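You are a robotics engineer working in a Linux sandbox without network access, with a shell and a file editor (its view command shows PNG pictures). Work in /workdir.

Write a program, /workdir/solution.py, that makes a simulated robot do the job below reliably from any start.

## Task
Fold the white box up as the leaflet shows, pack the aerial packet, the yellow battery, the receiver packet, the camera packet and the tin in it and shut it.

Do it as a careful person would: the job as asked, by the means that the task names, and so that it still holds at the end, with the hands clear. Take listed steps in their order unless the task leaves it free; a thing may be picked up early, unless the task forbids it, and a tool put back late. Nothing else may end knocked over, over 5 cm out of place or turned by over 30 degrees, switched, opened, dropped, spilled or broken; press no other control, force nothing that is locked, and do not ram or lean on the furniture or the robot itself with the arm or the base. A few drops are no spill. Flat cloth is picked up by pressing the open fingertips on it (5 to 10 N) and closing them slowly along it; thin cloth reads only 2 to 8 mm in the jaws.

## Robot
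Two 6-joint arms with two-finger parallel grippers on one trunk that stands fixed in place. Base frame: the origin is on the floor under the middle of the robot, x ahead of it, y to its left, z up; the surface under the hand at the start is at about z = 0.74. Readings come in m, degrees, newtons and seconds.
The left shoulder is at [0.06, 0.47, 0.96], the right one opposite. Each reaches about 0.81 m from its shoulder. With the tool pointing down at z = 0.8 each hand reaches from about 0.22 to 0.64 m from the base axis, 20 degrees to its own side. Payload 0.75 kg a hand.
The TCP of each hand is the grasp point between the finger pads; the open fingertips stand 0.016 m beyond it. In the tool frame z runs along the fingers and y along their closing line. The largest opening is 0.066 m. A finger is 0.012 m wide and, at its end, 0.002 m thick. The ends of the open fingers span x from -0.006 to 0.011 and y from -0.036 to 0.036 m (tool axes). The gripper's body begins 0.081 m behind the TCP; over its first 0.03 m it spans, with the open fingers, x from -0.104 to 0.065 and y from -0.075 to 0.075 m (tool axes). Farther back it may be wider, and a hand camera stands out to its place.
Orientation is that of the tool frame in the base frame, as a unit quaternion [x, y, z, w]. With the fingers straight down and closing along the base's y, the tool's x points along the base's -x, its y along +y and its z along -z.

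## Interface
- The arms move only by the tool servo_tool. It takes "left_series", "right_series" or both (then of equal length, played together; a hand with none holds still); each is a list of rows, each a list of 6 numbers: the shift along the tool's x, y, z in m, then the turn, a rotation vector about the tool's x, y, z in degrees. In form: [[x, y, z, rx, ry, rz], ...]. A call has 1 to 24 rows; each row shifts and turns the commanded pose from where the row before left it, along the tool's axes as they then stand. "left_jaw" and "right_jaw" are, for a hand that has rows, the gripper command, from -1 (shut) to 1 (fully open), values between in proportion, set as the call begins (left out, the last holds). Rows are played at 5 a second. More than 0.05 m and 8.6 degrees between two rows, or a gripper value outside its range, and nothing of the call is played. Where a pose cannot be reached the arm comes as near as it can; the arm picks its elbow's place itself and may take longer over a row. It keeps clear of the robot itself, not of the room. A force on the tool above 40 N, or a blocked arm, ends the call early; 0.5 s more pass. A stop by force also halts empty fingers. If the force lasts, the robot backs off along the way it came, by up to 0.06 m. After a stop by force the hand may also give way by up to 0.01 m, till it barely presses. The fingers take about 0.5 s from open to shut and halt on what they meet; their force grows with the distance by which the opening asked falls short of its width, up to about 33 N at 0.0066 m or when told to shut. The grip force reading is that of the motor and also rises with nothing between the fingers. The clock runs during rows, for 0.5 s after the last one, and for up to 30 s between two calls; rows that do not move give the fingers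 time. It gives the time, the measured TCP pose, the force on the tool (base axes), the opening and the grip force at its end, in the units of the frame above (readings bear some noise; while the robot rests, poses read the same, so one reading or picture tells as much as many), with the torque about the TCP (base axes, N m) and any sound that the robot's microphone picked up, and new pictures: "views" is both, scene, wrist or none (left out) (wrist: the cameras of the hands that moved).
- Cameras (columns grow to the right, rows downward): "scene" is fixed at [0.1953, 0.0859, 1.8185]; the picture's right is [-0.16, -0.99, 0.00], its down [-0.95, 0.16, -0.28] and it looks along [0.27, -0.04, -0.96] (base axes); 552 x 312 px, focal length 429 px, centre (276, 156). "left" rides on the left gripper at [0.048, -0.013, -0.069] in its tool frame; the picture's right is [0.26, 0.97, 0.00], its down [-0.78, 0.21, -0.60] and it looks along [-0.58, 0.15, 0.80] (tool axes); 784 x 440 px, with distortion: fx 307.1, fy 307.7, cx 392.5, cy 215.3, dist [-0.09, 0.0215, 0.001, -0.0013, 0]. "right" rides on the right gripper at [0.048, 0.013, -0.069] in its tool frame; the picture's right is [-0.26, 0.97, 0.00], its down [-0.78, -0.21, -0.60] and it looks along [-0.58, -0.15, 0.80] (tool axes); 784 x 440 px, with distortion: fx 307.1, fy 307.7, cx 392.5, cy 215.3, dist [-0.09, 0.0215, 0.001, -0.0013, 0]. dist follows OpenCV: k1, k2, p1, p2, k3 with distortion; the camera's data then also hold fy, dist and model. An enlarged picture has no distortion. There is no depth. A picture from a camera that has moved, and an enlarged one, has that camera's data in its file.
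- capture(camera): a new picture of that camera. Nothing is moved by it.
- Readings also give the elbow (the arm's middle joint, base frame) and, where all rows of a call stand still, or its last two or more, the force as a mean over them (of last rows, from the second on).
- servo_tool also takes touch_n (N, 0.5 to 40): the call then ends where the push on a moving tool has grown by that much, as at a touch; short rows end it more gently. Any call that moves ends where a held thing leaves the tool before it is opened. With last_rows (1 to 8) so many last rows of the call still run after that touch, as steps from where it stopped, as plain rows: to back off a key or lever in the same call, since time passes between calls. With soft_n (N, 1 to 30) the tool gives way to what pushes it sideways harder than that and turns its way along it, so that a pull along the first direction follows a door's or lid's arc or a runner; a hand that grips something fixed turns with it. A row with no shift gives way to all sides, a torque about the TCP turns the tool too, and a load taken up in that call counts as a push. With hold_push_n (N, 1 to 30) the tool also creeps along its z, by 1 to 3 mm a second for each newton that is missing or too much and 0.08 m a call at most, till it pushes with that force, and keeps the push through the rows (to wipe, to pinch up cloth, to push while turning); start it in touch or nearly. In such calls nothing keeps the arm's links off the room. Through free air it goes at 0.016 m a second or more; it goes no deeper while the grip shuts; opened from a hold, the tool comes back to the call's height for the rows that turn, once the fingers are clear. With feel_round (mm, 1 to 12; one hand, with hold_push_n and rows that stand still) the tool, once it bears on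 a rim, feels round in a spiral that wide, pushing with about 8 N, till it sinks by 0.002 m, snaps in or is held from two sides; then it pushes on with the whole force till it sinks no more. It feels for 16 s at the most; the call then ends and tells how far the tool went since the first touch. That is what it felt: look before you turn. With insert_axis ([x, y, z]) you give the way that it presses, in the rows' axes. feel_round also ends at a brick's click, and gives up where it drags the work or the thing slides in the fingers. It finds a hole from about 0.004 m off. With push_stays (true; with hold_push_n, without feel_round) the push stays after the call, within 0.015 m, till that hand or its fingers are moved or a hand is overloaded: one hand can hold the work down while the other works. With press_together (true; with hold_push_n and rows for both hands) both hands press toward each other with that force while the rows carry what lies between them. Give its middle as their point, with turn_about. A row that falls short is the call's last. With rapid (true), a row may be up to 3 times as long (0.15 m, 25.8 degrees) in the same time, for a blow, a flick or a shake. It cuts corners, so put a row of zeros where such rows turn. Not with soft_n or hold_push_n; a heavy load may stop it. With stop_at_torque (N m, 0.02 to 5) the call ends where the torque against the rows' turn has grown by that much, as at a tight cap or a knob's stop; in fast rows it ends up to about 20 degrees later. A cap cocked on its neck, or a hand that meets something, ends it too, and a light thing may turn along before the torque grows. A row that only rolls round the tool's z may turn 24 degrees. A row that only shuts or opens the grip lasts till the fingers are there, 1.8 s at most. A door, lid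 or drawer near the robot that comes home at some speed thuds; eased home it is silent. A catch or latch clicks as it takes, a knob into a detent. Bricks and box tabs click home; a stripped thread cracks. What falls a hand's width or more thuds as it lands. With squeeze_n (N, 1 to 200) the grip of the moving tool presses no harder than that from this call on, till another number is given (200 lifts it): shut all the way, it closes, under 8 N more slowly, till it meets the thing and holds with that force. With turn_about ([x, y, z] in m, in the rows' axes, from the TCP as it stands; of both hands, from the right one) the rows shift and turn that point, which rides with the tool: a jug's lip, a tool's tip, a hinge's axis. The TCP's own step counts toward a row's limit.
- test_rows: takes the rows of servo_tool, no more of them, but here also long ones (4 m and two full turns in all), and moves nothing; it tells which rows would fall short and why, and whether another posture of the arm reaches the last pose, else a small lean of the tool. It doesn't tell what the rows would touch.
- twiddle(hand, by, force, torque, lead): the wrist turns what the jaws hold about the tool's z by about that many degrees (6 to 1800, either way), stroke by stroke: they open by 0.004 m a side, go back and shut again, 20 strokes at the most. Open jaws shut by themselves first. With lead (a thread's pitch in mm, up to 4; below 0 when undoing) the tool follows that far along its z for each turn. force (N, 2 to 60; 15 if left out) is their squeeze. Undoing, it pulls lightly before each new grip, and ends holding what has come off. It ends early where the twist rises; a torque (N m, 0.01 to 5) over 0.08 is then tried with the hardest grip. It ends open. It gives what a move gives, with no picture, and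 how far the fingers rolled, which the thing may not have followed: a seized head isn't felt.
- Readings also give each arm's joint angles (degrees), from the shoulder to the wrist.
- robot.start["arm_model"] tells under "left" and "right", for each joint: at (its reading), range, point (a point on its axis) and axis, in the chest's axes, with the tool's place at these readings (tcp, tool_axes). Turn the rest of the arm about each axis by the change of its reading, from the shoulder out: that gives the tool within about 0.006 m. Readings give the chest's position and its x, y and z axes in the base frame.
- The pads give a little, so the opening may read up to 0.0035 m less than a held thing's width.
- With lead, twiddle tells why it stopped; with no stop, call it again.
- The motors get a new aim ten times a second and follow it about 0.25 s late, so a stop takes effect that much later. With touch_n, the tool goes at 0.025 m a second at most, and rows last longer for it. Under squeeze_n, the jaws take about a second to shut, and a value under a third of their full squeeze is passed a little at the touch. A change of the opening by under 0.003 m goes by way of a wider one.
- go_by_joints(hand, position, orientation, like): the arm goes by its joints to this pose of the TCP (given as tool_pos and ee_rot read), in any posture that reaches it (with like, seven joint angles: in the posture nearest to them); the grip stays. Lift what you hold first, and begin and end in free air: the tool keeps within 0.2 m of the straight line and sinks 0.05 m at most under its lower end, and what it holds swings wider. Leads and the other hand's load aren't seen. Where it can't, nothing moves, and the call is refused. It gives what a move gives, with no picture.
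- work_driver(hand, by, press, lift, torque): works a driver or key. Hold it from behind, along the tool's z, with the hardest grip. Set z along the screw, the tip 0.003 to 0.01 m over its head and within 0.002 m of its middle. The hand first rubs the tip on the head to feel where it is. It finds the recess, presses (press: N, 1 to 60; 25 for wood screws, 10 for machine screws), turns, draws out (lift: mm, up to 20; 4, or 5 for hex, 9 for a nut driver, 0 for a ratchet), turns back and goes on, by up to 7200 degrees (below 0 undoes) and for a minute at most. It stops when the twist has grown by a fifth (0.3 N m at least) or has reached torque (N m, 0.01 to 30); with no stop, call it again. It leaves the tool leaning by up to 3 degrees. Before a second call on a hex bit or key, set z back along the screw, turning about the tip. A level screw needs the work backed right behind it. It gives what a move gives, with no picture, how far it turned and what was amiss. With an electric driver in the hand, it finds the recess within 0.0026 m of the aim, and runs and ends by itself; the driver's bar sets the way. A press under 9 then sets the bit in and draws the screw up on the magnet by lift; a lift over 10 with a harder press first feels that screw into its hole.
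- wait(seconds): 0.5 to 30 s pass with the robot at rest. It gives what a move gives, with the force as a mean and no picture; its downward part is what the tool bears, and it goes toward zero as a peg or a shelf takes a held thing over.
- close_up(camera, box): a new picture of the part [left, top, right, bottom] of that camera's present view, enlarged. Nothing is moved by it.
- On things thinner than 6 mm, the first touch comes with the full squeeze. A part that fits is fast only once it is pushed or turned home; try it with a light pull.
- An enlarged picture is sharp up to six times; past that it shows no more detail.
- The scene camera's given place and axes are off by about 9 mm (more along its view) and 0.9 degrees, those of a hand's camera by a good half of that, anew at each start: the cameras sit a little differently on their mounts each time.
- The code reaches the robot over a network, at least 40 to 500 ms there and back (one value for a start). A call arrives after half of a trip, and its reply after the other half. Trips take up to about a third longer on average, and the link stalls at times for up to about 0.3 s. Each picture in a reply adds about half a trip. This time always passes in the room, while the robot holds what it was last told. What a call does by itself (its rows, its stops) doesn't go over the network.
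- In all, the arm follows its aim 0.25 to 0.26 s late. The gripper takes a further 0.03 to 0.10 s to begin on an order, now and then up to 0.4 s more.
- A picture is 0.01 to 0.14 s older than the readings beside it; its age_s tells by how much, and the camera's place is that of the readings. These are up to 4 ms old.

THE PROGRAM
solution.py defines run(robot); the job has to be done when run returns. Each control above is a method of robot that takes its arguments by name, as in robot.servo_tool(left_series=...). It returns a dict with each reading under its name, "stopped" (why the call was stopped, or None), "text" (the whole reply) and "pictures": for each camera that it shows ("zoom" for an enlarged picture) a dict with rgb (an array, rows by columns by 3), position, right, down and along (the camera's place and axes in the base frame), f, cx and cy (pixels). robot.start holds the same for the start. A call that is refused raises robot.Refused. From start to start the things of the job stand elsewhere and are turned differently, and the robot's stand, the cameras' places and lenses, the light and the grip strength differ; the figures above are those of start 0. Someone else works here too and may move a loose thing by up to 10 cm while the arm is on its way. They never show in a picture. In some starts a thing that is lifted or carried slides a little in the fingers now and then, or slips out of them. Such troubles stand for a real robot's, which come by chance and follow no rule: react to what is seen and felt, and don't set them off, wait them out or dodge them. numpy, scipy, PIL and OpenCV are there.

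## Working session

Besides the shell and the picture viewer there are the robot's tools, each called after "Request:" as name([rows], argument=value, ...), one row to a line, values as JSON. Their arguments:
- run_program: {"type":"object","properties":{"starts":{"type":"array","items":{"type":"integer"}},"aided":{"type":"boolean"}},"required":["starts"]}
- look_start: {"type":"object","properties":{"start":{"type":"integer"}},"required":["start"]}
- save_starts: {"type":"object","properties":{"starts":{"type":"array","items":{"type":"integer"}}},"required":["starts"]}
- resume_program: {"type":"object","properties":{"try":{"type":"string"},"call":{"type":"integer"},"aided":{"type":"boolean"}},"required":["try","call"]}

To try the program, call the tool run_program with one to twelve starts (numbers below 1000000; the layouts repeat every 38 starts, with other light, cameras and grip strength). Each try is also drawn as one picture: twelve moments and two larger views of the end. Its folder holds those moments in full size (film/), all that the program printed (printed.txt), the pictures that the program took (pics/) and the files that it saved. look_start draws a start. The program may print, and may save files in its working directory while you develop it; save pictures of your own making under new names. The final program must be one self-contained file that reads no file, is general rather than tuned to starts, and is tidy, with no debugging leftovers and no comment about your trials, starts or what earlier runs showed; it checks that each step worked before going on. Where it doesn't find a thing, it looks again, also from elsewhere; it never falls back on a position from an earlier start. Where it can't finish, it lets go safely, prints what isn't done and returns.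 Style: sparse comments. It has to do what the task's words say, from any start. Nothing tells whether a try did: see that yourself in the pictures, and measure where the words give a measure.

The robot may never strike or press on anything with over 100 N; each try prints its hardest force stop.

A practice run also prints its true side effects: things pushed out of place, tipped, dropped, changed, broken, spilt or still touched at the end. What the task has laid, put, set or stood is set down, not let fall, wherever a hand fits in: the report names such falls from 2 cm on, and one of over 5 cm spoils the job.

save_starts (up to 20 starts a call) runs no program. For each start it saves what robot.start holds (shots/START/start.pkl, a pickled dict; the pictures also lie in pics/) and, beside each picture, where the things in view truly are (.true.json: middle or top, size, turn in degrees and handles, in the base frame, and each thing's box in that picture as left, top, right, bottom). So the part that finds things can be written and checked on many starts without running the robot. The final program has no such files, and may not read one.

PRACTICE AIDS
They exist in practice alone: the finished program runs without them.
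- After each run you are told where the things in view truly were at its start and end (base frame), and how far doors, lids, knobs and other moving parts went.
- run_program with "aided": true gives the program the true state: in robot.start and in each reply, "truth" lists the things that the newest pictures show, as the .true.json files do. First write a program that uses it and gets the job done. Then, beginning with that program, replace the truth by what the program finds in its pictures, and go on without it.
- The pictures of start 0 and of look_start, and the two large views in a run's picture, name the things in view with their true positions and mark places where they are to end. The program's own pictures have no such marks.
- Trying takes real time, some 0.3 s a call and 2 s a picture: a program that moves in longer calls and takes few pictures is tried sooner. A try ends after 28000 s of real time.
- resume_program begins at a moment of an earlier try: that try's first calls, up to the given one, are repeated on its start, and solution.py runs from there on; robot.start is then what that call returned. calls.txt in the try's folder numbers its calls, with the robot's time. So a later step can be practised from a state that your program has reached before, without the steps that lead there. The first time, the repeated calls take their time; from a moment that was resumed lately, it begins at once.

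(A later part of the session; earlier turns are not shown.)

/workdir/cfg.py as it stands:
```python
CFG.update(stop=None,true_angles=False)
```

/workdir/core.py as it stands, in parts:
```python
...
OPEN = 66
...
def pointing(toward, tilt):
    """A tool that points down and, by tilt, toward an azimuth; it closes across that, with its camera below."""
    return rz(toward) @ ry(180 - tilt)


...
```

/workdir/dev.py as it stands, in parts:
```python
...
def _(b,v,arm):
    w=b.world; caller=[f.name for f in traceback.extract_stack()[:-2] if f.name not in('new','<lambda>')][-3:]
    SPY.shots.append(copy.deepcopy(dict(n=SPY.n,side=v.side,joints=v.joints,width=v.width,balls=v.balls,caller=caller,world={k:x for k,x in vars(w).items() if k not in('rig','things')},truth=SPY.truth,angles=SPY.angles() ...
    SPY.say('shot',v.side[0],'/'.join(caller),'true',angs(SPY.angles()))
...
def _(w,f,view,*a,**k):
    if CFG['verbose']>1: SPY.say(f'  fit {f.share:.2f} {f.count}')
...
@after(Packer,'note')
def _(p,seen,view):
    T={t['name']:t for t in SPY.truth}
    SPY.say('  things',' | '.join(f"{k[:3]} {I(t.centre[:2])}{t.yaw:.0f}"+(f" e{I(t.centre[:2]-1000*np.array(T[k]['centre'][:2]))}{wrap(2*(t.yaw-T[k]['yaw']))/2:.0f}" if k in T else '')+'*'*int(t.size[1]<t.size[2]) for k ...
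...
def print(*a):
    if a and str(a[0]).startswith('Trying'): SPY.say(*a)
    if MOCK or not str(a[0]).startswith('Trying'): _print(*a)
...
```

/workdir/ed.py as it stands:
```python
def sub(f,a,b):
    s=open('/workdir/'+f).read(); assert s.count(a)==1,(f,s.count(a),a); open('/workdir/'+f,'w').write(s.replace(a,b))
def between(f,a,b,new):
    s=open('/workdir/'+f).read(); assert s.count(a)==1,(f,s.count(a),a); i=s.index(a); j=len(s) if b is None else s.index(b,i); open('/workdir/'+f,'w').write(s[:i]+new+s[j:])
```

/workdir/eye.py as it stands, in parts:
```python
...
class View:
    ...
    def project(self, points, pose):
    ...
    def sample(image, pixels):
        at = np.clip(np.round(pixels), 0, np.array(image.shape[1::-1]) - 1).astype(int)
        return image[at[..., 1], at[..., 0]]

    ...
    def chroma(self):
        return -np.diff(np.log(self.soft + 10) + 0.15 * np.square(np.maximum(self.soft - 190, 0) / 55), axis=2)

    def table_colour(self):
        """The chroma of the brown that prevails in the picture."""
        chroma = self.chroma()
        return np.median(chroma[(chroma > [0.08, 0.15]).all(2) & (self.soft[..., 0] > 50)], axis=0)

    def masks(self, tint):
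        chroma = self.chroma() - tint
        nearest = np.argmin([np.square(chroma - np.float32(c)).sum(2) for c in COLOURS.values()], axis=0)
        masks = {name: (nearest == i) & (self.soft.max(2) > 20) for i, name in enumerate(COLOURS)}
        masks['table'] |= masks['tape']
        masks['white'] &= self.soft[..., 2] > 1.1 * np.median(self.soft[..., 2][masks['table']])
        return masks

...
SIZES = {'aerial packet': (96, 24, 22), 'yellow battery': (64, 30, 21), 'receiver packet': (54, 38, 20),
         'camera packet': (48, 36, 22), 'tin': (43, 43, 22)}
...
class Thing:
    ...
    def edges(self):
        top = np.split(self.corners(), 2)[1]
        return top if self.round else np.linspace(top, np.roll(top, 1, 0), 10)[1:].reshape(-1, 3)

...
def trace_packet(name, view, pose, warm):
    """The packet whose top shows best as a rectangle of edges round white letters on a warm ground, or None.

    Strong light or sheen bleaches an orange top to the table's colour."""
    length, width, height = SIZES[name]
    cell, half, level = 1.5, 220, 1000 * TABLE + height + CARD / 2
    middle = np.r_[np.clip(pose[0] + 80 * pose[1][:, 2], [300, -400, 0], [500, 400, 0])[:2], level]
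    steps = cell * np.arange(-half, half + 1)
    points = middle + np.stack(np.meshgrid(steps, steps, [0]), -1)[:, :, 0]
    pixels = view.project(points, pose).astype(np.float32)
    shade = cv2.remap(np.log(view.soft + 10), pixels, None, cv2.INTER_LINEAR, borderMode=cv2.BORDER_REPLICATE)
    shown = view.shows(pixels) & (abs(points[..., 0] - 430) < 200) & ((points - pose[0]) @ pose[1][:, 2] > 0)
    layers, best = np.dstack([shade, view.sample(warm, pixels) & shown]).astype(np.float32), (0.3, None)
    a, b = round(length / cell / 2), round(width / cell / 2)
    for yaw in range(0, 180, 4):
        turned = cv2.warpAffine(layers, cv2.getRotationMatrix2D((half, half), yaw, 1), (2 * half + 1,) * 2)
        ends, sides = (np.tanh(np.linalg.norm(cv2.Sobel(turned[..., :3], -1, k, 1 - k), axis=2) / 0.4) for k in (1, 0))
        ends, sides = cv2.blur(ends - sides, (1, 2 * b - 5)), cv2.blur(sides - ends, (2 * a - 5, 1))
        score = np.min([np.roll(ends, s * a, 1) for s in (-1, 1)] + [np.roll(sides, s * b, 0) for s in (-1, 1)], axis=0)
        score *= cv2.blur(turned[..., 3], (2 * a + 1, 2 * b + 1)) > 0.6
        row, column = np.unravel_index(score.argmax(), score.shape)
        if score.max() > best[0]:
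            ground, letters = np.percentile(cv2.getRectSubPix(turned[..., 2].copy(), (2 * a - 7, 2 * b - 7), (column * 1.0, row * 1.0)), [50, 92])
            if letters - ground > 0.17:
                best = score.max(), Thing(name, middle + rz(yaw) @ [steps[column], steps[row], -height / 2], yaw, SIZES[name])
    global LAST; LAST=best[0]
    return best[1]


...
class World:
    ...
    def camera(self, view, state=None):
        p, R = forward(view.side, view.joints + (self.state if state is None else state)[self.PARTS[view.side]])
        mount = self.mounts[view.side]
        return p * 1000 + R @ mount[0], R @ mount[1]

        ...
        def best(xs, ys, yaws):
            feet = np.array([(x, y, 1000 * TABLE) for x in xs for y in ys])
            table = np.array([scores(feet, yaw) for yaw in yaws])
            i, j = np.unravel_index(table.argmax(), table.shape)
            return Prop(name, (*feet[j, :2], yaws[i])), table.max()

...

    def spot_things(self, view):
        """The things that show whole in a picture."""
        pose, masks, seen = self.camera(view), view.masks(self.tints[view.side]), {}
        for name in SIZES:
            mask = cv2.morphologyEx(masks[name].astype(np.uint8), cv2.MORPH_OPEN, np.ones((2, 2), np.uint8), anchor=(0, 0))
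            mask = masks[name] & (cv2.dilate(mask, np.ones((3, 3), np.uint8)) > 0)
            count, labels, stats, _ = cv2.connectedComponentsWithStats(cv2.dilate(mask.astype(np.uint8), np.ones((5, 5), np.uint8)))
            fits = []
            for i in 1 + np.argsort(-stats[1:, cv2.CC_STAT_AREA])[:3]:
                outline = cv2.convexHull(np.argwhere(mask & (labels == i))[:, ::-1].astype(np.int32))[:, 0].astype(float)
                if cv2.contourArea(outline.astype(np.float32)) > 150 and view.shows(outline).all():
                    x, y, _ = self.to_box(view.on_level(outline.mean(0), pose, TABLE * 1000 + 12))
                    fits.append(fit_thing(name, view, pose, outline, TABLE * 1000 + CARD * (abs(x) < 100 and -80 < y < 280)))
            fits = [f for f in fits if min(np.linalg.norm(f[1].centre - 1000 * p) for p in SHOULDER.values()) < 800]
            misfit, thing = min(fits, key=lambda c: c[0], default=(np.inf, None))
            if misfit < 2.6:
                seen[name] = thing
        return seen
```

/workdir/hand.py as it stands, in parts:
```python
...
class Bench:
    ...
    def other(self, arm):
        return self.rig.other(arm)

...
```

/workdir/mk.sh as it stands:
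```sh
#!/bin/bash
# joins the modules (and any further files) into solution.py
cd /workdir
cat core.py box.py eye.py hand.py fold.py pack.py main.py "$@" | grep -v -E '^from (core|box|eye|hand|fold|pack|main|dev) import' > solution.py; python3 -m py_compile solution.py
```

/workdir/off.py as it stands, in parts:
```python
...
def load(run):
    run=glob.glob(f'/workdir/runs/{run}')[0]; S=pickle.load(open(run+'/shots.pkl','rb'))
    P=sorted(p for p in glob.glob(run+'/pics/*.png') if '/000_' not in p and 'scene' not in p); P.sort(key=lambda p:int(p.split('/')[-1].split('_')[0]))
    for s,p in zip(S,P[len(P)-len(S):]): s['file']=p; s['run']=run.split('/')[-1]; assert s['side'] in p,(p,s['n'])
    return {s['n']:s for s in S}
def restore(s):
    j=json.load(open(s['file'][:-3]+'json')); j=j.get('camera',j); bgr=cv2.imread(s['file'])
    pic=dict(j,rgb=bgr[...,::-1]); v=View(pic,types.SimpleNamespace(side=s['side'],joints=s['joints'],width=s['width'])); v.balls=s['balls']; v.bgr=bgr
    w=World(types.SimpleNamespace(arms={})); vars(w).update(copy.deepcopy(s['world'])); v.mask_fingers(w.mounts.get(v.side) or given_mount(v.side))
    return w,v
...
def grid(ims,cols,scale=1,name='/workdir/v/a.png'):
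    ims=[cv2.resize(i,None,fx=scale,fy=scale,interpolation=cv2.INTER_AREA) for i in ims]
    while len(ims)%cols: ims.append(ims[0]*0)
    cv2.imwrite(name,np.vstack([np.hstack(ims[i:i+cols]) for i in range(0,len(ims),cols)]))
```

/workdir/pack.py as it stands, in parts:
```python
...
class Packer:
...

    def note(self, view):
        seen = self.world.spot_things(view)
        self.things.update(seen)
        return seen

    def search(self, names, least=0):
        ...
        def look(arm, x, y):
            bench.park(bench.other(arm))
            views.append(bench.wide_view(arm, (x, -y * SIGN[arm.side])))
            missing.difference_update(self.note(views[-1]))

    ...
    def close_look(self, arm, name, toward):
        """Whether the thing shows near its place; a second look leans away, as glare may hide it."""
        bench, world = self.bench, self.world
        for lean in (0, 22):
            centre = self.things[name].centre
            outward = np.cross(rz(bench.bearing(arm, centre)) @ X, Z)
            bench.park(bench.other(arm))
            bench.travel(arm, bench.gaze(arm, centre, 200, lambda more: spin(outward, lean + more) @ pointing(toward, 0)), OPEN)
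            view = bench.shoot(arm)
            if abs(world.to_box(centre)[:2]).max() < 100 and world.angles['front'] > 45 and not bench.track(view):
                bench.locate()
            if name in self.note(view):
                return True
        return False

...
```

```bash
cd /workdir && cat > t23.py <<'E'
from off import *
ims=[]
for a in sys.argv[1:]:
    r,n,k=a.split(':'); k=[x for x in SIZES if x.startswith(k)][0]; s=load(f'0{r[:2]}_start{r[2:]}')[int(n)]
    w,v=restore(s); pose=w.camera(v); m=v.masks(w.tints[v.side]); o=v.bgr.copy(); o[m[k]]=(255,0,255); o[v.open==0]//=2; o[m['table']&(v.open>0)]//=3
    T=[t for t in s['truth'] if t['name']==k][0]; u=v.project(np.array(T['centre'])*1000,pose).astype(int); c=v.chroma()-w.tints[v.side]
    print(a,w.tints[v.side].round(2).tolist(),np.median(c[u[1]-8:u[1]+8,u[0]-8:u[0]+8].reshape(-1,2),0).round(2),v.table_colour().round(2).tolist())
    ims+=[v.bgr,o]
grid(ims,4,0.5)
E
python3 t23.py 6317:839:r 6317:842:r 6336:90:r 6317:32:r; sed -n '/ 83[0-9] /,/ 850 /p' runs/063_start17/log.txt | cut -c1-170 | head -20
```

```text
6317:839:r [0.17000000178813934, 0.3100000023841858] [0.3 0.1] [0.15000000596046448, 0.23999999463558197]
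6317:842:r [0.17000000178813934, 0.3100000023841858] [ 0.1 -0.2] [0.12999999523162842, 0.25]
6336:90:r [0.1899999976158142, 0.3100000023841858] [ 0.2 -0.2] [0.15000000596046448, 0.2800000011920929]
6317:32:r [0.17000000178813934, 0.3100000023841858] [ 0.2 -0.1] [0.15000000596046448, 0.2800000011920929]
 830     r [55 -26 91] w37 F[0 0 -2] raw2 front=89 rim=82 inner=97 NS=89 NFE=90 FS=89 FFE=90 FBE=86
 832     r [70 -45 102] w66 F[1 1 -2] raw2 front=89 rim=82 inner=97 flap=52 NS=89 NFE=90 FS=89 FFE=90 FBE=86
 834 shot r pack_one/transfer/close_look true front=89 rim=82 inner=97 flap=52 NS=89 NFE=90 FS=89 FFE=90 FBE=86
 834   accept 0.60 101 place [403.1 -64.4   0.4] err [ 0.1 -5.4 -0.6] 
 834   things yel [455 -90]89 e[-1 -6]-1 | rec [414 365]126 e[3 -3]-1
 834 transfer yellow battery True [52 -26 14]
 835 CK pack_one t=1112
 839 shot l pack_one/transfer/close_look true front=89 rim=82 inner=97 flap=52 NS=89 NFE=90 FFE=90 FW=95
 839   things 
 842 shot l pack_one/transfer/close_look true front=89 rim=82 inner=97 flap=52 NS=89 NFE=90 NW=91 FFE=90
 842   things 
 845 shot l search/attempt/wide_view true front=89 rim=82 inner=97 flap=52 NS=89 NFE=90 NBE=85 FS=89 FFE=90 FBE=86
 845   things aer [395 -63]92 e[-2 -3]1 | yel [455 -92]91 e[-1 -8]1 | cam [333 416]158 e[4 -2]-1
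 849 shot r search/attempt/wide_view true front=89 rim=82 flap=52 NBE=85 NW=91 FBE=86 FW=95
 849   things aer [395 -68]90 e[-2 -8]-1 | tin [365 -455]152 e[-5 -8]49
 853 shot l search/attempt/wide_view true front=89 rim=82 inner=97 flap=52 NS=89 NFE=90 NBE=85 FS=89 FFE=90
 853   things aer [395 -62]91 e[-2 -2]0 | yel [454 -92]91 e[-2 -8]1 | rec [415 367]127 e[4 -1]-0 | cam [333 420]156 e[4 2]-3
 856 shot l pack_one/transfer/close_look true front=89 rim=82 inner=97 flap=52 NS=89 NFE=90 FFE=90 FW=95
 856   things 
 859 shot l pack_one/transfer/close_look true front=89 rim=82 inner=97 flap=52 NS=89 NFE=90 NW=91 FFE=90
```

View /workdir/v/a.png

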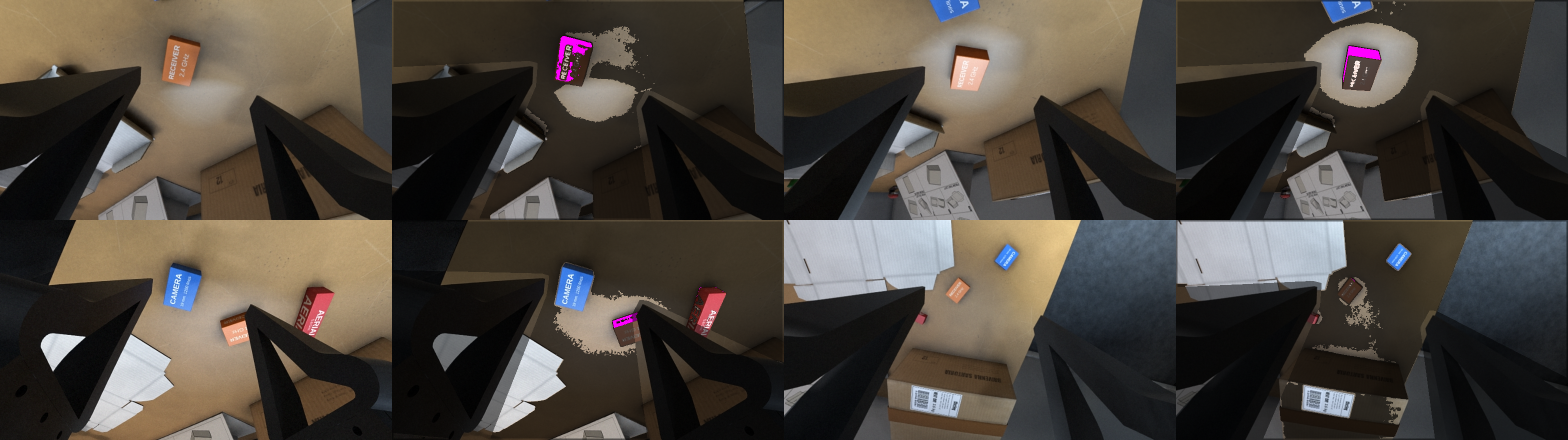

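```bash
cd /workdir && python3 - <<'E'
from ed import *
sub('eye.py',"    global LAST; LAST=best[0]\n","")
sub('eye.py',"np.dstack([shade, view.sample(warm, pixels) & shown]).astype(np.float32), (0.3, None)","np.dstack([shade, view.sample(warm, pixels) - 9.0 * ~shown]).astype(np.float32), (0.42, None)")
sub('eye.py',"letters - ground > 0.17","letters - ground > 0.12")
sub('eye.py','''    def spot_things(self, view):
        """The things that show whole in a picture."""''','''    def spot_things(self, view, wanted=()):
        """The things that show whole in a picture. The orange one, if it is wanted, is also sought by its edges."""''')
sub('eye.py','''                seen[name] = thing
        return seen''','''                seen[name] = thing
        for name in {'receiver packet'} & set(wanted) - set(seen):
            thing = trace_packet(name, view, pose, masks[name] | masks['table'])
            others = [other for other in {**self.things, **seen}.values() if other.name != name]
            if thing and all(np.linalg.norm(other.centre - thing.centre) > 26 for other in others):
                seen[name] = thing
        return seen''')
sub('pack.py','''    def note(self, view):
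        seen = self.world.spot_things(view)''','''    def note(self, view, wanted):
        seen = self.world.spot_things(view, wanted)''')
sub('pack.py',"self.note(views[-1])","self.note(views[-1], missing)")
sub('pack.py',"if name in self.note(view):","if name in self.note(view, [name]):")
sub('pack.py',"for lean in (0, 22):","for lean, sight in ((0, 21), (22, 15)):")
sub('pack.py',"@ pointing(toward, 0)), OPEN)","@ pointing(toward, 0), sight), OPEN)")
sub('dev.py',"def _(p,seen,view):","def _(p,seen,view,wanted):")
E
grep -n "spot_things\|note" mock.py; cat > t24.py <<'E'
from off import *
for r in ('064_start39','064_start58','063_start17'):
    for n,s in load(r).items():
        if s['side']=='left' and n>30 and s['caller'][-1] in('wide_view','close_look') and (n<100 or 830<n<870):
            w,v=restore(s); a=w.spot_things(v,SIZES); t=a.get('receiver packet'); print(r,n,list(a),t and (t.centre,t.yaw))
E
python3 t24.py
```

```text
99:World.spot_things=spot
064_start39 32 ['aerial packet', 'camera packet', 'receiver packet'] (array([271.9, 437.5, 751.5]), 112)
064_start39 40 ['aerial packet', 'yellow battery', 'camera packet', 'receiver packet'] (array([267.8, 436.1, 751.5]), 112)
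064_start39 48 ['yellow battery'] None
064_start39 56 ['aerial packet', 'receiver packet'] (array([270.2, 438.8, 751.5]), 112)
064_start39 64 [] None
064_start39 72 ['camera packet', 'receiver packet'] (array([269.7, 438.3, 751.5]), 112)
064_start39 80 ['yellow battery'] None
064_start39 88 ['receiver packet'] (array([271.7, 440. , 751.5]), 112)
064_start39 96 ['aerial packet', 'camera packet', 'receiver packet'] (array([276.8, 439.5, 751.5]), 112)
064_start58 32 ['aerial packet', 'receiver packet'] (array([292.9, 429.6, 751.5]), 128)
064_start58 40 ['aerial packet', 'yellow battery', 'camera packet', 'tin', 'receiver packet'] (array([293.5, 429.9, 751.5]), 128)
064_start58 48 ['tin'] None
064_start58 56 ['camera packet', 'receiver packet'] (array([293.1, 429.8, 751.5]), 128)
064_start58 64 [] None
064_start58 72 ['aerial packet', 'camera packet', 'receiver packet'] (array([292.5, 431.8, 751.5]), 128)
064_start58 80 ['tin'] None
064_start58 88 ['camera packet', 'receiver packet'] (array([292.3, 430.9, 751.5]), 128)
064_start58 99 ['aerial packet', 'receiver packet'] (array([293. , 430.7, 751.5]), 128)
063_start17 32 ['camera packet', 'receiver packet'] (array([443. , 317.6, 751.5]), 156)
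063_start17 40 ['aerial packet', 'receiver packet', 'camera packet'] (array([441.1, 319.7, 750. ]), np.float64(150.9855882372488))
063_start17 72 ['aerial packet'] None
063_start17 95 ['aerial packet', 'receiver packet'] (array([443.1, 317.2, 750. ]), np.float64(153.85510625559888))
063_start17 98 ['receiver packet'] (array([442.8, 320. , 751.5]), 152)
063_start17 839 ['receiver packet'] (array([417.6, 362.4, 751.5]), 128)
063_start17 842 ['receiver packet'] (array([414.1, 360.8, 751.5]), 128)
063_start17 845 ['aerial packet', 'yellow battery', 'camera packet', 'receiver packet'] (array([415.7, 363.7, 751.5]), 128)
063_start17 853 ['aerial packet', 'yellow battery', 'receiver packet', 'camera packet'] (array([414.7, 367. , 750. ]), np.float64(126.62961978134103))
063_start17 856 ['receiver packet'] (array([417.3, 363. , 751.5]), 128)
063_start17 859 ['receiver packet'] (array([411.5, 362.2, 751.5]), 128)
063_start17 862 ['camera packet', 'receiver packet'] (array([417.3, 365.2, 751.5]), 128)
```

```bash
cd /workdir && cat core.py box.py fold.py
```

```text
import contextlib
import itertools
import math
import numpy as np
import cv2
from scipy.ndimage import maximum_filter1d
from scipy.optimize import least_squares
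from scipy.spatial.transform import Rotation

TABLE = 0.74
SIGN = {'left': -1.0, 'right': 1.0}
SHOULDER = {'left': np.array([0.06, 0.47, 0.96]), 'right': np.array([0.06, -0.47, 0.96])}
LIMITS = np.array([[-175, 175], [-104, 70], [2, 178], [-175, 175], [-105, 126], [-175, 175]], float)
UPPER, FORE, WRIST = np.array([0.0595, 0.0, 0.3]), 0.3, 0.1997
TIP = np.array([0.003, 0.0, 0.016])
OPEN = 66
X, Y, Z = np.eye(3)


class Trouble(Exception):
    pass


# ---------------------------------------------------------------- geometry

def sin(a):
    return math.sin(math.radians(a))


def cos(a):
    return math.cos(math.radians(a))


def ry(a):
    return np.array([[cos(a), 0, sin(a)], [0, 1, 0], [-sin(a), 0, cos(a)]])


def rz(a):
    return np.array([[cos(a), -sin(a), 0], [sin(a), cos(a), 0], [0, 0, 1]])


def rexp(v):
    return cv2.Rodrigues(np.asarray(v, float))[0]


def rlog(R):
    return Rotation.from_matrix(R).as_rotvec()


def unit(v):
    v = np.asarray(v, float)
    return v / np.linalg.norm(v)


def wrap(a):
    return (a + 180) % 360 - 180


def azimuth(v):
    return math.degrees(math.atan2(v[1], v[0]))


def frame(z, x):
    z = unit(z)
    x = unit(x - z * np.dot(x, z))
    return np.column_stack([x, np.cross(z, x), z])


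def pointing(toward, tilt):
    """A tool that points down and, by tilt, toward an azimuth; it closes across that, with its camera below."""
    return rz(toward) @ ry(180 - tilt)


def links(side, q):
    s = SIGN[side]
    R = rz(s * q[0]) @ ry(q[1])
    elbow = SHOULDER[side] + R @ UPPER
    R = R @ ry(q[2])
    wrist = elbow + FORE * R[:, 2]
    R = R @ rz(s * q[3]) @ ry(q[4]) @ rz(s * q[5])
    return elbow, wrist, wrist + WRIST * R[:, 2], R


def forward(side, q):
    return links(side, q)[2:]


def inverse(side, pose, near=None):
    p, R = pose[:2]
    s = SIGN[side]
    w = p - WRIST * R[:, 2] - SHOULDER[side]
    a, off = math.hypot(UPPER[0], UPPER[2]), math.atan2(UPPER[0], UPPER[2])
    d = np.linalg.norm(w)
    if d > a + FORE - 0.002 or d < 0.1:
        return None
    q0 = math.degrees(math.atan2(w[1], w[0]))
    q1 = math.degrees(math.atan2(math.hypot(w[0], w[1]), w[2]) - math.acos((d * d + a * a - FORE ** 2) / (2 * a * d)) - off)
    q2 = math.degrees(math.acos((d * d - a * a - FORE ** 2) / (2 * a * FORE)) + off)
    M = (rz(q0) @ ry(q1 + q2)).T @ R
    q3 = math.degrees(math.atan2(M[1, 2], M[0, 2]))
    q4 = math.degrees(math.acos(min(1.0, max(-1.0, M[2, 2]))))
    q5 = math.degrees(math.atan2(M[2, 1], -M[2, 0]))
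    q = np.array([s * q0, q1, q2, s * q3, q4, s * q5])
    if near is None:
        return q
    both = [q, q * [1, 1, 1, 1, -1, 1] + [0, 0, 0, 180, 0, 180]]
    both = [near + wrap(c - near) for c in both]
    return min(both, key=lambda c: abs(c - near)[3:].sum())


def jacobian(side, q):
    p, R = forward(side, q)
    J = np.zeros((6, 6))
    for i, e in enumerate(np.eye(6)):
        p1, R1 = forward(side, q + 0.01 * e)
        J[:, i] = np.r_[p1 - p, rlog(R1 @ R.T)] / math.radians(0.01)
    return J


def blend(a, b, t):
    return a[0] + t * (b[0] - a[0]), a[1] @ rexp(t * rlog(a[1].T @ b[1]))


def gap(a, b):
    return np.linalg.norm(a[0] - b[0]), math.degrees(np.linalg.norm(rlog(a[1].T @ b[1])))


def hull(side, pose, width):
    """Balls (x, y, z, radius) that cover a hand and its forearm."""
    balls = [(0, y, -0.098, 0.03) for y in (-0.046, 0, 0.046)]
    balls += [(-0.076, 0, -0.105, 0.033), (-0.04, 0, -0.11, 0.026), (0.05, 0.013 * SIGN[side], -0.075, 0.018),
              (0, 0, -0.14, 0.042), (0, 0, -0.2, 0.05)]
    for s in (-1, 1):
        balls += [(0.002, s * (width / 2 + y), z, r) for y, z, r in
                  ((0.001, 0.011, 0.006), (0.002, -0.002, 0.008), (0.004, -0.02, 0.011), (0.007, -0.045, 0.016), (0.009, -0.07, 0.021))]
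    balls = np.array(balls)
    balls[:, :3] = balls[:, :3] @ pose[1].T + pose[0]
    q = inverse(side, pose)
    if q is None:
        return balls
    elbow, wrist = links(side, q)[:2]
    return np.vstack([balls] + [np.r_[wrist + t * (elbow - wrist), 0.045] for t in (0.2, 0.4, 0.6)])


def clearance(a, b):
    return (np.linalg.norm(a[:, None, :3] - b[None, :, :3], axis=2) - a[:, None, 3] - b[None, :, 3]).min()


# ---------------------------------------------------------------- arms

REST = {side: (np.array([0.36, -0.27 * s, 0.95]), np.diag([-1.0, 1, -1])) for side, s in SIGN.items()}


class Arm:
    """One arm: its readings, its commanded pose and a model of the give and play in its joints."""

    STIFFNESS = np.array([140.0, 265.0, 230.0, 40.0, 54.0, 20.0])
    FRICTION = np.array([0.5, 4.0, 1.8, 0.15, 0.2, 0.2])

    def __init__(self, side, reading):
        self.side = side
        self.offset, self.heading = np.zeros(6), np.zeros(6)
        self.read(reading)
        self.halt()

    def read(self, r):
        s = self.side
        self.told = np.array(r[s + '_tool_pos']), Rotation.from_quat(r[s + '_ee_rot']).as_matrix()
        self.joints = np.delete(np.array(r[s + '_joint angles'], float), 2)
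        self.force, self.moment = np.array(r[s + '_ft_force']), np.array(r[s + '_moment'])
        self.width = r[s + '_width']

    @property
    def q(self):
        return self.joints + self.offset

    @property
    def pose(self):
        return forward(self.side, self.q)

    def halt(self):
        self.command, self.goal, self.load = self.told, self.pose, np.zeros(3)

    def correct(self, offset):
        """Takes on new joint offsets; the goal stays the place that the arm was sent to."""
        q = inverse(self.side, self.goal, self.q)
        self.goal = forward(self.side, (self.q if q is None else q) + offset - self.offset)
        self.offset = offset

    def levers(self, q, point=TIP):
        """The joints' torques for each newton at a point of the tool."""
        J = jacobian(self.side, q)
        return J[:3].T + np.cross(J[3:].T, forward(self.side, q)[1] @ point)

    def feel(self, point=TIP):
        """The force on a point of the tool, trusting most the joints that have least friction."""
        torques = jacobian(self.side, self.joints).T @ np.r_[self.force, self.moment]
        return np.linalg.lstsq(self.levers(self.joints, point) / self.FRICTION[:, None], torques / self.FRICTION, rcond=None)[0]

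    def lag(self, q, heading):
        """Where the joints come to rest relative to their command."""
        elbow, wrist, tcp, _ = links(self.side, q)
        out = rz(SIGN[self.side] * q[0])[:, 0]
        r1, r2, r3 = (elbow - SHOULDER[self.side]) @ out, (wrist - elbow) @ out, (tcp - wrist) @ out
        load1, load2 = 2.07 * r1 + 1.26 * r2 + 0.44 * r3, 1.26 * r2 + 0.44 * r3
        rising = np.array([-0.13, 0.6 * load1 - 0.3, -0.2, 0, -0.2, 0])
        falling = np.array([0.2, 3.2 * load1 - 0.3, 0.15 + 1.5 * load2, 0, 0.2, 0])
        lag = np.where(heading > 0, rising, np.where(heading < 0, falling, (rising + falling) / 2))
        if abs(q[4]) < 10:
            lag[4] = 0
        return lag

    def aim(self, q, heading, load=None):
        give = 0 if load is None else np.degrees(self.levers(q) @ load / self.STIFFNESS)
        return forward(self.side, q - self.offset - self.lag(q, heading) + give)

    def anchor(self):
        """After a move through free air the readings tell where the command stands."""
        self.command = self.aim(self.q, self.heading)

    def commands(self, steps):
        """For each wanted pose and push: a command that takes up the play (or None), and the command that gets there."""
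        last = inverse(self.side, self.goal, self.q)
        last = self.q if last is None else last
        out, q = [], last if self.load.any() else self.q
        for p, R, load in steps:
            want = inverse(self.side, (p, R), last)
            if want is None:
                raise Trouble('a pose is out of reach')
            moves = abs(want - q) > 0.08
            heading = np.where(moves, np.sign(want - q), self.heading)
            turned = (heading != self.heading)[1:3].any()
            out.append((self.aim(last, heading, self.load) if turned else None, self.aim(want, heading, load)))
            q, last, self.heading, self.load = np.where(moves, want, q), want, heading, load
        return out


class Rig:
    """Both arms behind one move call."""

    def __init__(self, robot):
        self.robot = robot
        self.arms = {s: Arm(s, robot.start) for s in SIGN}
        self.clicks, self.props = 0, []

    def take(self, reply):
        for arm in self.arms.values():
            arm.read(reply)
        self.clicks += sum(line.count('click') for line in reply['text'].split('\n') if 'heard' in line)
        return reply

    def other(self, arm):
        return next(a for a in self.arms.values() if a is not arm)

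    def halt(self):
        for arm in self.arms.values():
            arm.halt()

    def wait(self, seconds):
        self.take(self.robot.wait(seconds=seconds))

    def leeway(self, side, pose, width, burden=0):
        """How far a hand, and a load of this radius at its fingertips, stay from the props."""
        balls = np.vstack([hull(side, pose, width), np.r_[pose[0] + pose[1] @ TIP, burden]])
        return min(((prop.distance(1000 * balls[:, :3]) / 1000 - balls[:, 3]).min() for prop in self.props), default=1)

    def retraction(self, arm, pose, margin, burden=0):
        """How far toward the robot a pose has to be drawn to keep a margin from the props."""
        return next((d for d in np.arange(0, 0.3, 0.01) if self.leeway(arm.side, (pose[0] - d * X, pose[1]), arm.width, burden) > margin), 0)

    def skirt(self, arm, way, burden=0):
        """The way itself if it keeps clear of the props; else one that bends round them."""
        along = np.r_[0, np.cumsum([gap(a, b)[0] for a, b in zip(way, way[1:])])]
        first, last = (self.leeway(arm.side, way[i], arm.width, burden) for i in (0, -1))
        margins = np.minimum(0.028, np.minimum(first + 0.2 * along, last + 0.2 * (along[-1] - along))) - 0.004
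        shifts = maximum_filter1d([self.retraction(arm, pose, margin, burden) for pose, margin in zip(way, margins)], 3)
        return [(p - d * X, R) for (p, R), d in zip(way, shifts)] + way[-1:] if shifts.any() else way

    def sweep(self, arm, pose):
        """The poses that a move by the joints passes through."""
        q = inverse(arm.side, pose)
        if q is None:
            raise Trouble('a pose is out of reach')
        return [forward(arm.side, between) for between in np.linspace(arm.q, q, 16)]

    def jump(self, arm, pose):
        way, q, reply = self.sweep(arm, pose), inverse(arm.side, pose), None
        aim, clear = arm.aim(q, np.zeros(6)), self.skirt(arm, way)
        if clear is way:
            with contextlib.suppress(self.robot.Refused):
                reply = self.take(self.robot.go_by_joints(hand=arm.side, position=aim[0].tolist(), like=np.insert(q, 2, 0).tolist(),
                                                          orientation=Rotation.from_matrix(aim[1]).as_quat().tolist()))
        if reply is None:
            stop = self.move({arm: clear})
            if stop:
                raise Trouble(stop)
            return
        if reply['stopped']:
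            self.halt()
            raise Trouble(reply['stopped'])
        arm.command, arm.goal, arm.heading, arm.load = aim, pose[:2], np.zeros(6), np.zeros(3)

    def room(self, arm, poses):
        """The least distance from the other hand on a way by joints through these poses."""
        other = self.other(arm)
        still = hull(other.side, other.pose, other.width)
        stops = [arm.q] + [inverse(arm.side, pose) for pose in poses]
        if any(q is None for q in stops):
            return -1
        return min(clearance(hull(arm.side, forward(arm.side, q), arm.width), still)
                   for a, b in zip(stops, stops[1:]) for q in np.linspace(a, b, 12))

    def travel(self, arm, pose):
        """Goes through free air to a pose, round the other hand if need be."""
        aside = np.array([0, -0.13 * SIGN[arm.side], 0.03])
        out, back = ((p + aside - self.retraction(arm, (p + aside, R), 0.03) * X, R) for p, R in (arm.goal, pose[:2]))
        ways = [[pose], [out, back, pose], [out, REST[arm.side], back, pose], [REST[arm.side], pose]]
        enough = min(0.025, self.room(arm, [arm.pose]), -1 if inverse(arm.side, pose) is None else self.apart(arm, pose)) - 0.003
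        for stop in next((w for w in ways if self.room(arm, w) >= enough), max(ways, key=lambda w: self.room(arm, w))):
            self.jump(arm, stop)

    def apart(self, arm, pose):
        other = self.other(arm)
        return clearance(hull(arm.side, pose, arm.width), hull(other.side, other.pose, other.width))

    def move(self, paths, step=0.035, turn=7.0, jaws=None, rest=0, free=True, **options):
        """Leads each arm through its poses, which may end with a force to exert. Returns why it was stopped, or None."""
        paths = {a: [(*p, np.zeros(3))[:3] for p in (path if isinstance(path, list) else [path])] for a, path in paths.items()}
        fine = {a: [] for a in paths}
        at = {a: (*a.goal, a.load) for a in paths}
        for k in range(max(len(p) for p in paths.values())):
            to = {a: p[min(k, len(p) - 1)] for a, p in paths.items()}
            sizes = [np.r_[gap(at[a], to[a]), np.linalg.norm(to[a][2] - at[a][2])] / (step, turn, 5) for a in paths]
            n = max(1, math.ceil(np.max(sizes) - 1e-6))
            for a in paths:
                fine[a] += [(*blend(at[a], to[a], t), (1 - t) * at[a][2] + t * to[a][2]) for t in np.arange(1, n + 1) / n]
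            at = to
        planned = {a: a.commands(fine[a]) for a in paths}
        series = {a: [a.command] for a in paths}
        for k in range(len(next(iter(fine.values())))):
            if any(planned[a][k][0] is not None for a in paths):
                self.extend(series, {a: planned[a][k][0] or series[a][-1] for a in paths})
            self.extend(series, {a: planned[a][k][1] for a in paths})
        rows = {a: [[float(v) for v in np.r_[u[1].T @ (w[0] - u[0]), np.degrees(rlog(u[1].T @ w[1]))]]
                    for u, w in zip(s, s[1:])] + [[0.0] * 6] * rest for a, s in series.items()}
        for a, width in (jaws or {}).items():
            options[a.side + '_jaw'] = float(np.clip(2 * width / OPEN - 1, -1, 1))
        for i in range(0, len(next(iter(rows.values()))), 24):
            chunk = {a.side + '_series': r[i:i + 24] for a, r in rows.items()}
            reply = self.take(self.robot.servo_tool(**chunk, **options))
            short = 'out of reach' in reply['text']
            if reply['stopped'] or short:
                for a in self.arms.values() if reply['stopped'] else paths:
                    a.halt()
                return reply['stopped'] or [line for line in reply['text'].split('\n') if 'out of reach' in line][0]
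< truncated lines 356-535 >
...3))
            self.leave()
        else:
            raise Trouble(f'the {self.name} did not lift')
        back = self.swing(top, deep, lay)
        if wanted:
            self.bear_down(top, deep, lay, wanted)
        if dwell:
            self.bench.rig.wait(dwell)
        angles[self.name] = max(min(angle, top), 0.6 * (wanted or top) - 2)
        self.go(back + [self.pose((0.6 * self.length, 75)), self.pose((30, 110))], step=0.012, free=True)


def hold_floor(bench, end, y, force=22):
    bench.hold(bench.arm(end), (0, y), pointing(-80 * end, 42), force)


def hold_lid(bench, point):
    bench.hold(bench.arm(-1), point, pointing(68, 42), 24)


def fold_side(bench, s, top=141, wanted=144):
    """The side has to stay nearly upright: leaning out, it would hold its ears up against the front wall's rim."""
    bench.station(*((0, 153) if s > 0 else (153, 0)), (-70, 0))
    hold_floor(bench, 1, 22, 24)
    lever = Lever(bench, -1, SIDES[s] + ' side', (101.5 * s, -30), 48.2, Y, 35 if s > 0 else 12)
    lever.fold(top, 14, 8, wanted=wanted)
    if wanted:
        bench.world.angles.update({f'{SIDES[s]} {end} ear': -12 for end in ENDS.values()})


def fold_ear(bench, s, end, gap):
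    """One pad turns the ear in; then the other pinches it against the side, which the first one backs."""
    out, arm, name = s * X, bench.arm(end), f'{SIDES[s]} {ENDS[end]} ear'
    angles, tilt = bench.world.angles, 38 if s > 0 else 20

    def outer(x, y, z=14):
        return bench.pose([s * x, end * y, z], shovel(out, 6, tilt, -end * Y), -out)

    def inner(x, y, width=54, z=16):
        return bench.pose([s * x, end * y, z], shovel(out, 0, tilt, -end * Y), out, width)

    behind = [(101.5 - 42 * sin(angle), 78.3 + 42 * cos(angle)) for angle in np.linspace(min(angles[name], -4) - 26, 0, 4)]
    reach = max(behind)[0] + 8
    bench.station(*((0, reach) if s > 0 else (reach, 0)), (40 * end, 170 * end))
    hold_floor(bench, -end, -55 * end, 18)
    if angles[name] < 50:
        bench.travel(arm, outer(*behind[0], 100), OPEN)
        bench.move({arm: outer(*behind[0], 70)})
        bench.look(arm)
        bench.move({arm: outer(*behind[0])}, step=0.02)
        bench.press({arm: [outer(*p) for p in behind[1:] + [(80, 115), (66, 98), (61, 82)]]}, step=0.01)
        bench.move({arm: [outer(60, 95), outer(70, 125), outer(75, 150)]}, step=0.015)
        angles[name] = 55
    else:
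        bench.travel(arm, inner(76, 145, z=100), OPEN)
        bench.look(arm)
    bench.move({arm: inner(76, 145)}, jaws={arm: 54}, step=0.02)
    bench.press({arm: [inner(76, 104), inner(68, 86), inner(67, 72)]}, step=0.01)
    for x, y, width in ((67, 62, 36), (75, 50, 26), (100 - gap, 50, gap), (74, 52, 26), (66, 62, 36)):
        bench.press({arm: inner(x, y, width)}, jaws={arm: width}, step=0.004, rest=2)
    angles[name] = 88
    bench.move({arm: [inner(66, 78, 40), inner(66, 98, 40), inner(66, 105, 40, 100)]}, step=0.015)


class Roll:
    """Rolls the front wall over its ears and pinches the tabs into their slots. Places are (inward, up) from its crease."""

    def __init__(self, bench):
        self.bench, self.arm, self.load = bench, bench.arm(-1), np.zeros(2)

    def pose(self, place, lean, width=2, load=(0, 0)):
        return self.bench.pose([0, place[0] - 81.7, place[1]], shovel(-Y, lean, 0, X), -Y, max(width, 2), [0, *load])

    def tip(self):
        return self.bench.where(self.arm, -Y)[1:] + [81.7, 0]

    def step(self, leading, backing, brace=5, most=10, inward=10):
        """Brings the two fingertips to their places, pushing by up to so many newtons."""
        lean, width = azimuth(leading - backing), min(OPEN, np.linalg.norm(leading - backing))
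        for _ in range(3):
            self.load = np.clip(self.load, -most, [inward, most])
            self.bench.press({self.arm: self.pose(leading, lean, width, self.load)}, brace=-brace * Y, jaws={self.arm: width})
            miss = leading - self.tip()
            self.load += [0.9, 0.6] * miss
            if (abs(miss) < [1.5, 4]).all() or np.linalg.norm(self.arm.force) > 24:
                return

    @staticmethod
    def fingers(front, rolled, radius):
        """The places of a fingertip on the inner wall, so far from the rim, and of one that backs the front wall."""
        up = 180 - front
        leading = [0, 1.5] + 47.9 * ray(up) + 6.9 * ray(up - min(90, 0.85 * rolled))
        leading += radius * ray(up - rolled) + 1.5 * ray(up - rolled + 90)
        return leading, [0, 1.5] + np.interp(rolled, [45, 90, 135, 150], [36, 33, 25, 20]) * ray(up) + 1.8 * ray(up + 90)

    def pinch(self, height, lean, width, down=0, squeeze=200):
        opening = 1000 * self.arm.width
        self.bench.press({self.arm: self.pose((opening - 1.5, height), lean, opening, (1, -down))},
                         jaws={self.arm: width}, step=0.004, turn=3, rest=3, squeeze_n=squeeze)

    def latch(self):
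        """Pinches and rocks the two walls, and strokes the inner one down with a light grip, till both tabs click."""
        rig, clicks = self.bench.rig, self.bench.rig.clicks
        for down in (8, 12, 15):
            for pinch in ((24, 0, 20), (20, 0, 0), (20, -8, 0), (20, 4, 0), (20, -8, 0), (20, 2, 0),
                          (20, 2, 0, 0, 7), (10, 2, 0, down, 7), (10, 2, 20)):
                self.pinch(*pinch)
                if rig.clicks > clicks + 1:
                    return True
        return False

    def edge_height(self):
        R, p = panel_frame('inner', self.bench.world.angles)
        return (R @ [0, -182.7, 0] + p)[2]

    def get_under(self):
        bench, arm, angles = self.bench, self.arm, self.bench.world.angles
        lever = Lever(bench, -1, 'front', (0, -81.7), 101, X, 0)
        lever.hover(5, 30 + self.edge_height())
        for more in (0, 2, -2, 4, None):
            bench.look(arm, choices({'front': [angles['front']], 'rim': range(0, 44, 3), 'inner': [0]}))
            if self.edge_height() > 9:
                break
            if more is None:
                raise Trouble('the front wall did not lift')
            lever.meet(max(0, math.degrees(self.edge_height() / 101) - 2))
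            lever.pry(13 + more, 35)
            angles['rim'] = max(angles['rim'], 0.7 * (lever.turned - 10))
            lever.leave()
        bench.move({arm: [self.pose((-125, 70), 30), self.pose((-125, 25), 45), self.pose((-118, 11), 45)]}, jaws={arm: 0}, step=0.02)
        bench.move({arm: self.pose((-108, 7), 45)}, step=0.004)
        bench.press({arm: [self.pose((-100, 5.5), 45)] + [self.pose(78 * ray(180 - angle) + [0, 1.5], 45) for angle in (5, 20, 35, 50)]},
                    step=0.01)

    def stand_up(self):
        """Raises the front wall: by the inner wall while that is straight enough, else from behind."""
        bench, angles = self.bench, self.bench.world.angles
        front, rolled = angles['front'], angles['rim'] + angles['inner']
        if front < 35:
            self.get_under()
            rolled = 36
        else:
            bench.travel(self.arm, self.pose((-70, 130), 30), 0 if rolled < 66 else OPEN)
            bench.move({self.arm: self.pose((-60, 70), 45) if rolled < 66 else self.pose((-40, 86), 70, OPEN)})
        angles.update(front=55, rim=45, inner=max(10, rolled - 45))
        if rolled < 66:
            for leading in (76 * ray(180 - angle) + [0, 1.5] for angle in (65, 80, 92)):
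                self.step(leading, leading - 56 * ray(45), 3)
        else:
            for angle, lean, width in ((front - 10, 70, 66), (65, 70, 66), (78, 70, 66), (84, 60, 58), (84, 50, 50)):
                backing = self.fingers(angle, 45, 0)[1]
                self.step(backing + width * ray(lean), backing)
        return rolled

    def follow(self, *stages):
        for front, rolled, radius in stages:
            self.step(*self.fingers(front, rolled, radius), most=10 if rolled < 105 else 16, inward=np.interp(rolled, [70, 76, 100, 135], [3, 1, 1, 10]))
            if rolled > 100 and np.linalg.norm(self.arm.force) > 35:
                raise Trouble('the inner wall is stuck')

    def run(self):
        bench, arm = self.bench, self.arm
        bench.station(0, 0)
        hold_floor(bench, 1, 45)
        begun = self.stand_up()
        radius = 26
        if begun < 80:
            self.follow(*(stage for stage in ((84, 36, 30), (85, 50, 28), (85, 65, 27), (84, 75, 26)) if stage[1] > begun - 12))
            radius = np.clip(np.linalg.norm(self.tip() - [1, 49.4]) - 6.9, 17, 29)
        # Pressed against the sides, the front wall would jam them before the rim has pushed the ears down.
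        stages = (86.5, 77), (85.5, 87), (85.5, 95), (86.5, 101), (88, 109), (89, 121), (90, 135), (90, 150)
        self.follow(*((front, rolled, np.interp(rolled, [101, 150], [radius, 33])) for front, rolled in stages if rolled > min(begun - 12, 100)))
        if self.latch():
            bench.world.angles.update({'front': 90, 'rim': 80, 'inner': 100, 'near side': 89, 'far side': 89,
                                       'near front ear': 90, 'far front ear': 90})
            self.pinch(self.tip()[1], 0, 20)
            place, lean, width = self.tip() + [5, 0], 0, 32
        else:
            bench.world.angles.update(front=52, rim=50, inner=60)
            self.pinch(22, 0, 20)
            self.load = np.zeros(2)
            self.follow((88, 150, 30), (82, 130, 30), (66, 112, 30))
            place, lean, width = np.array([5, 72]), 40, OPEN
        bench.press({arm: self.pose(place, lean, width)}, jaws={arm: width}, rest=3)
        bench.move({arm: self.pose(place + [0, 90], lean, width)})


def fold_wing(bench, s, top=150, dwell=5):
    bench.station(*((0, 141) if s > 0 else (141, 0)), (205, 290))
    hold_lid(bench, (0, 200))
    Lever(bench, 1, SIDES[s] + ' wing', (97.1 * s, 245), 40.3, -Y, 35 if s > 0 else 12).fold(top, 15 if s > 0 else 13, dwell, deep=10)


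def fold_flap(bench, top=100):
    """The flap keeps some spring: that is what holds the lid shut."""
    bench.station(0, 0)
    hold_lid(bench, (-14, 208))
    Lever(bench, 1, 'flap', (25, 282.6), 40.2, X, 5, 14).fold(top, 17, deep=10, lay=20)


class Lid:
    """Raises and shuts the lid. Places are (y, z) in the middle plane of the box."""

    def __init__(self, bench):
        self.bench, self.rear, self.front = bench, bench.arm(1), bench.arm(-1)

    def behind(self, place, lean, width=0, load=(0, 0)):
        return self.bench.pose([0, *place], shovel(Y, lean, 0, X), -Y, width, [0, *load])

    def before(self, place, lean, width=0, load=(0, 0)):
        return self.bench.pose([0, *place], shovel(-Y, lean, 0, X), -Y, width, [0, *load])

    def lift(self):
        """The lid's crease is the weaker one, so the back wall needs a finger of its own, wedged under the lid's hinge."""
        bench, rear, angles = self.bench, self.rear, self.bench.world.angles
        bench.station(0, 0, ease=4)
        bench.hold(self.front, bench.free_spot(), pointing(-90, -20), 24)
        if angles['back'] + angles['lid'] < 20:
            lever = Lever(bench, 1, 'lid', (0, 129.6), 154.5, X, 0)
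            lever.hover(36, 60 + 150 * sin(angles['lid']))
            bench.look(rear)
            lever.meet(max(0, angles['lid'] - 2), 30)
            if not lever.pry(10, 30):
                raise Trouble('the lid did not lift')
            lever.swing(70, 8, 15)
            angles['lid'] = 22
            lever.go([lever.pose(p, lean=12) for p in (146 * ray(55), 146 * ray(40), (165, 100), (175, 160))], step=0.02, free=True)
        else:
            bench.travel(rear, self.behind((340, 170), 20))
        bench.move({rear: [self.behind((320, 120), 40), self.behind((300, 40), 57)]}, jaws={rear: 0}, step=0.02)
        bench.press({rear: [self.behind(*p) for p in (((263, 30), 57), ((252, 60), 62), ((215, 108), 65), ((168, 138), 65),
                                                      ((140, 46), 62), ((141, 30), 52), ((140, 6), 47), ((121, 7), 47))]}, step=0.015)
        for angle in (25, 45, 60):
            load = 4.5 * np.array([-sin(angle), 0.5 * cos(angle)])
            pose = self.behind(37 * ray(angle) + [81.6, 1.5], np.interp(angle, [10, 50], [47, 60]), load=load)
            bench.press({rear: pose}, brace=-0.6 * load[0] * Y)
        angles.update(back=27, lid=36)
        bench.move({rear: [self.behind((125, 18), 54), self.behind((150, 20), 54)]}, step=0.015)
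        bench.let_go()

    def on_flap(self, lid, flap):
        hinge = np.array([80.6, 47.7]) + 153 * ray(90 + lid)
        return hinge + 26 * ray(90 + lid + flap) + 1.5 * ray(lid + flap)

    def shut(self):
        """The rear hand stands the back wall up and lays the lid over; a front fingertip tucks the flap in."""
        bench, rear, front = self.bench, self.rear, self.front
        bench.travel(front, self.before((-125, 110), 50), 0)
        bench.move({front: [self.before((-105, 42), 50), self.before((-84, 42), 50)]}, step=0.02)
        if bench.where(rear)[2] > 60:
            bench.travel(rear, self.behind((330, 130), 40), 0)
            bench.move({rear: [self.behind((290, 58), 60), self.behind((220, 32), 60)]}, step=0.02)
        bench.move({rear: [self.behind((175, 30), 60), self.behind((185, 22), 72, OPEN)]}, jaws={rear: OPEN}, step=0.02)
        for place, lean, push in (((135, 18), 72, 0), ((120, 20), 73, 2), ((108, 24), 75, 4), ((96, 28), 77, 6), ((83, 31), 78, 6),
                                  ((83, 33), 55, 6), ((83, 34), 35, 6), ((87, 35), 35, 0)):
            bench.press({rear: self.behind(place, lean, OPEN, (-push, -2 * (lean < 50))),
                         front: self.before((-84, 42), 50, load=(0.8 * push, 0))}, turn=4)
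        bench.move({front: [self.before((-125, 44), 50), self.before((-120, 130), 63, 36), self.before(self.on_flap(56, 52), 63, 36)]},
                   jaws={front: 36}, step=0.02)
        for place, push, lean in ((self.on_flap(69, 52), 0, 35), (self.on_flap(69, 72), 3, 35), (self.on_flap(70, 88), 6, 34),
                                  (self.on_flap(71, 97), 8, 33), ((-66, 70), 11, 32), ((-66, 62), 11, 28), ((-66, 55), 11, 24)):
            bench.press({front: self.before(place, 63, 36, (push, -1 - 2 * (push > 10))),
                         rear: self.behind((85, 35), lean, OPEN, (-0.7 * push, -2))}, step=0.004, turn=4)
        bench.press({front: self.before((-74, 57), 63, 36), rear: self.behind((87, 34), 23, OPEN, (0, -4))}, step=0.004)
        bench.move({front: [self.before((-95, 70), 60, 36), self.before((-100, 110), 40)]}, step=0.015)
        bench.press({front: [self.before((-55, 95), 40), self.before((-55, 56), 40, load=(0, -4)), self.before((-55, 51), 40, load=(0, -10))]},
                    jaws={front: 0})
        bench.world.angles.update(back=88, lid=92, flap=88)
        bench.move({rear: [self.behind((95, 45), 19, OPEN), self.behind((100, 110), 19, OPEN)]}, step=0.015)
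        bench.move({front: [self.before((-55, 58), 40), self.before((-55, 120), 40)]}, step=0.01)
        bench.park(rear)
```

```bash
cd /workdir && sed -i 's/^def spot(\(.*\)):/def spot(\1,wanted=()):/' mock.py && grep -n "def spot" mock.py && echo "CFG.update(stop=2,true_angles=False)" > cfg.py && ./mk.sh dev.py && echo ok
```

```text
91:def spot(w,view,wanted=()):
ok
```

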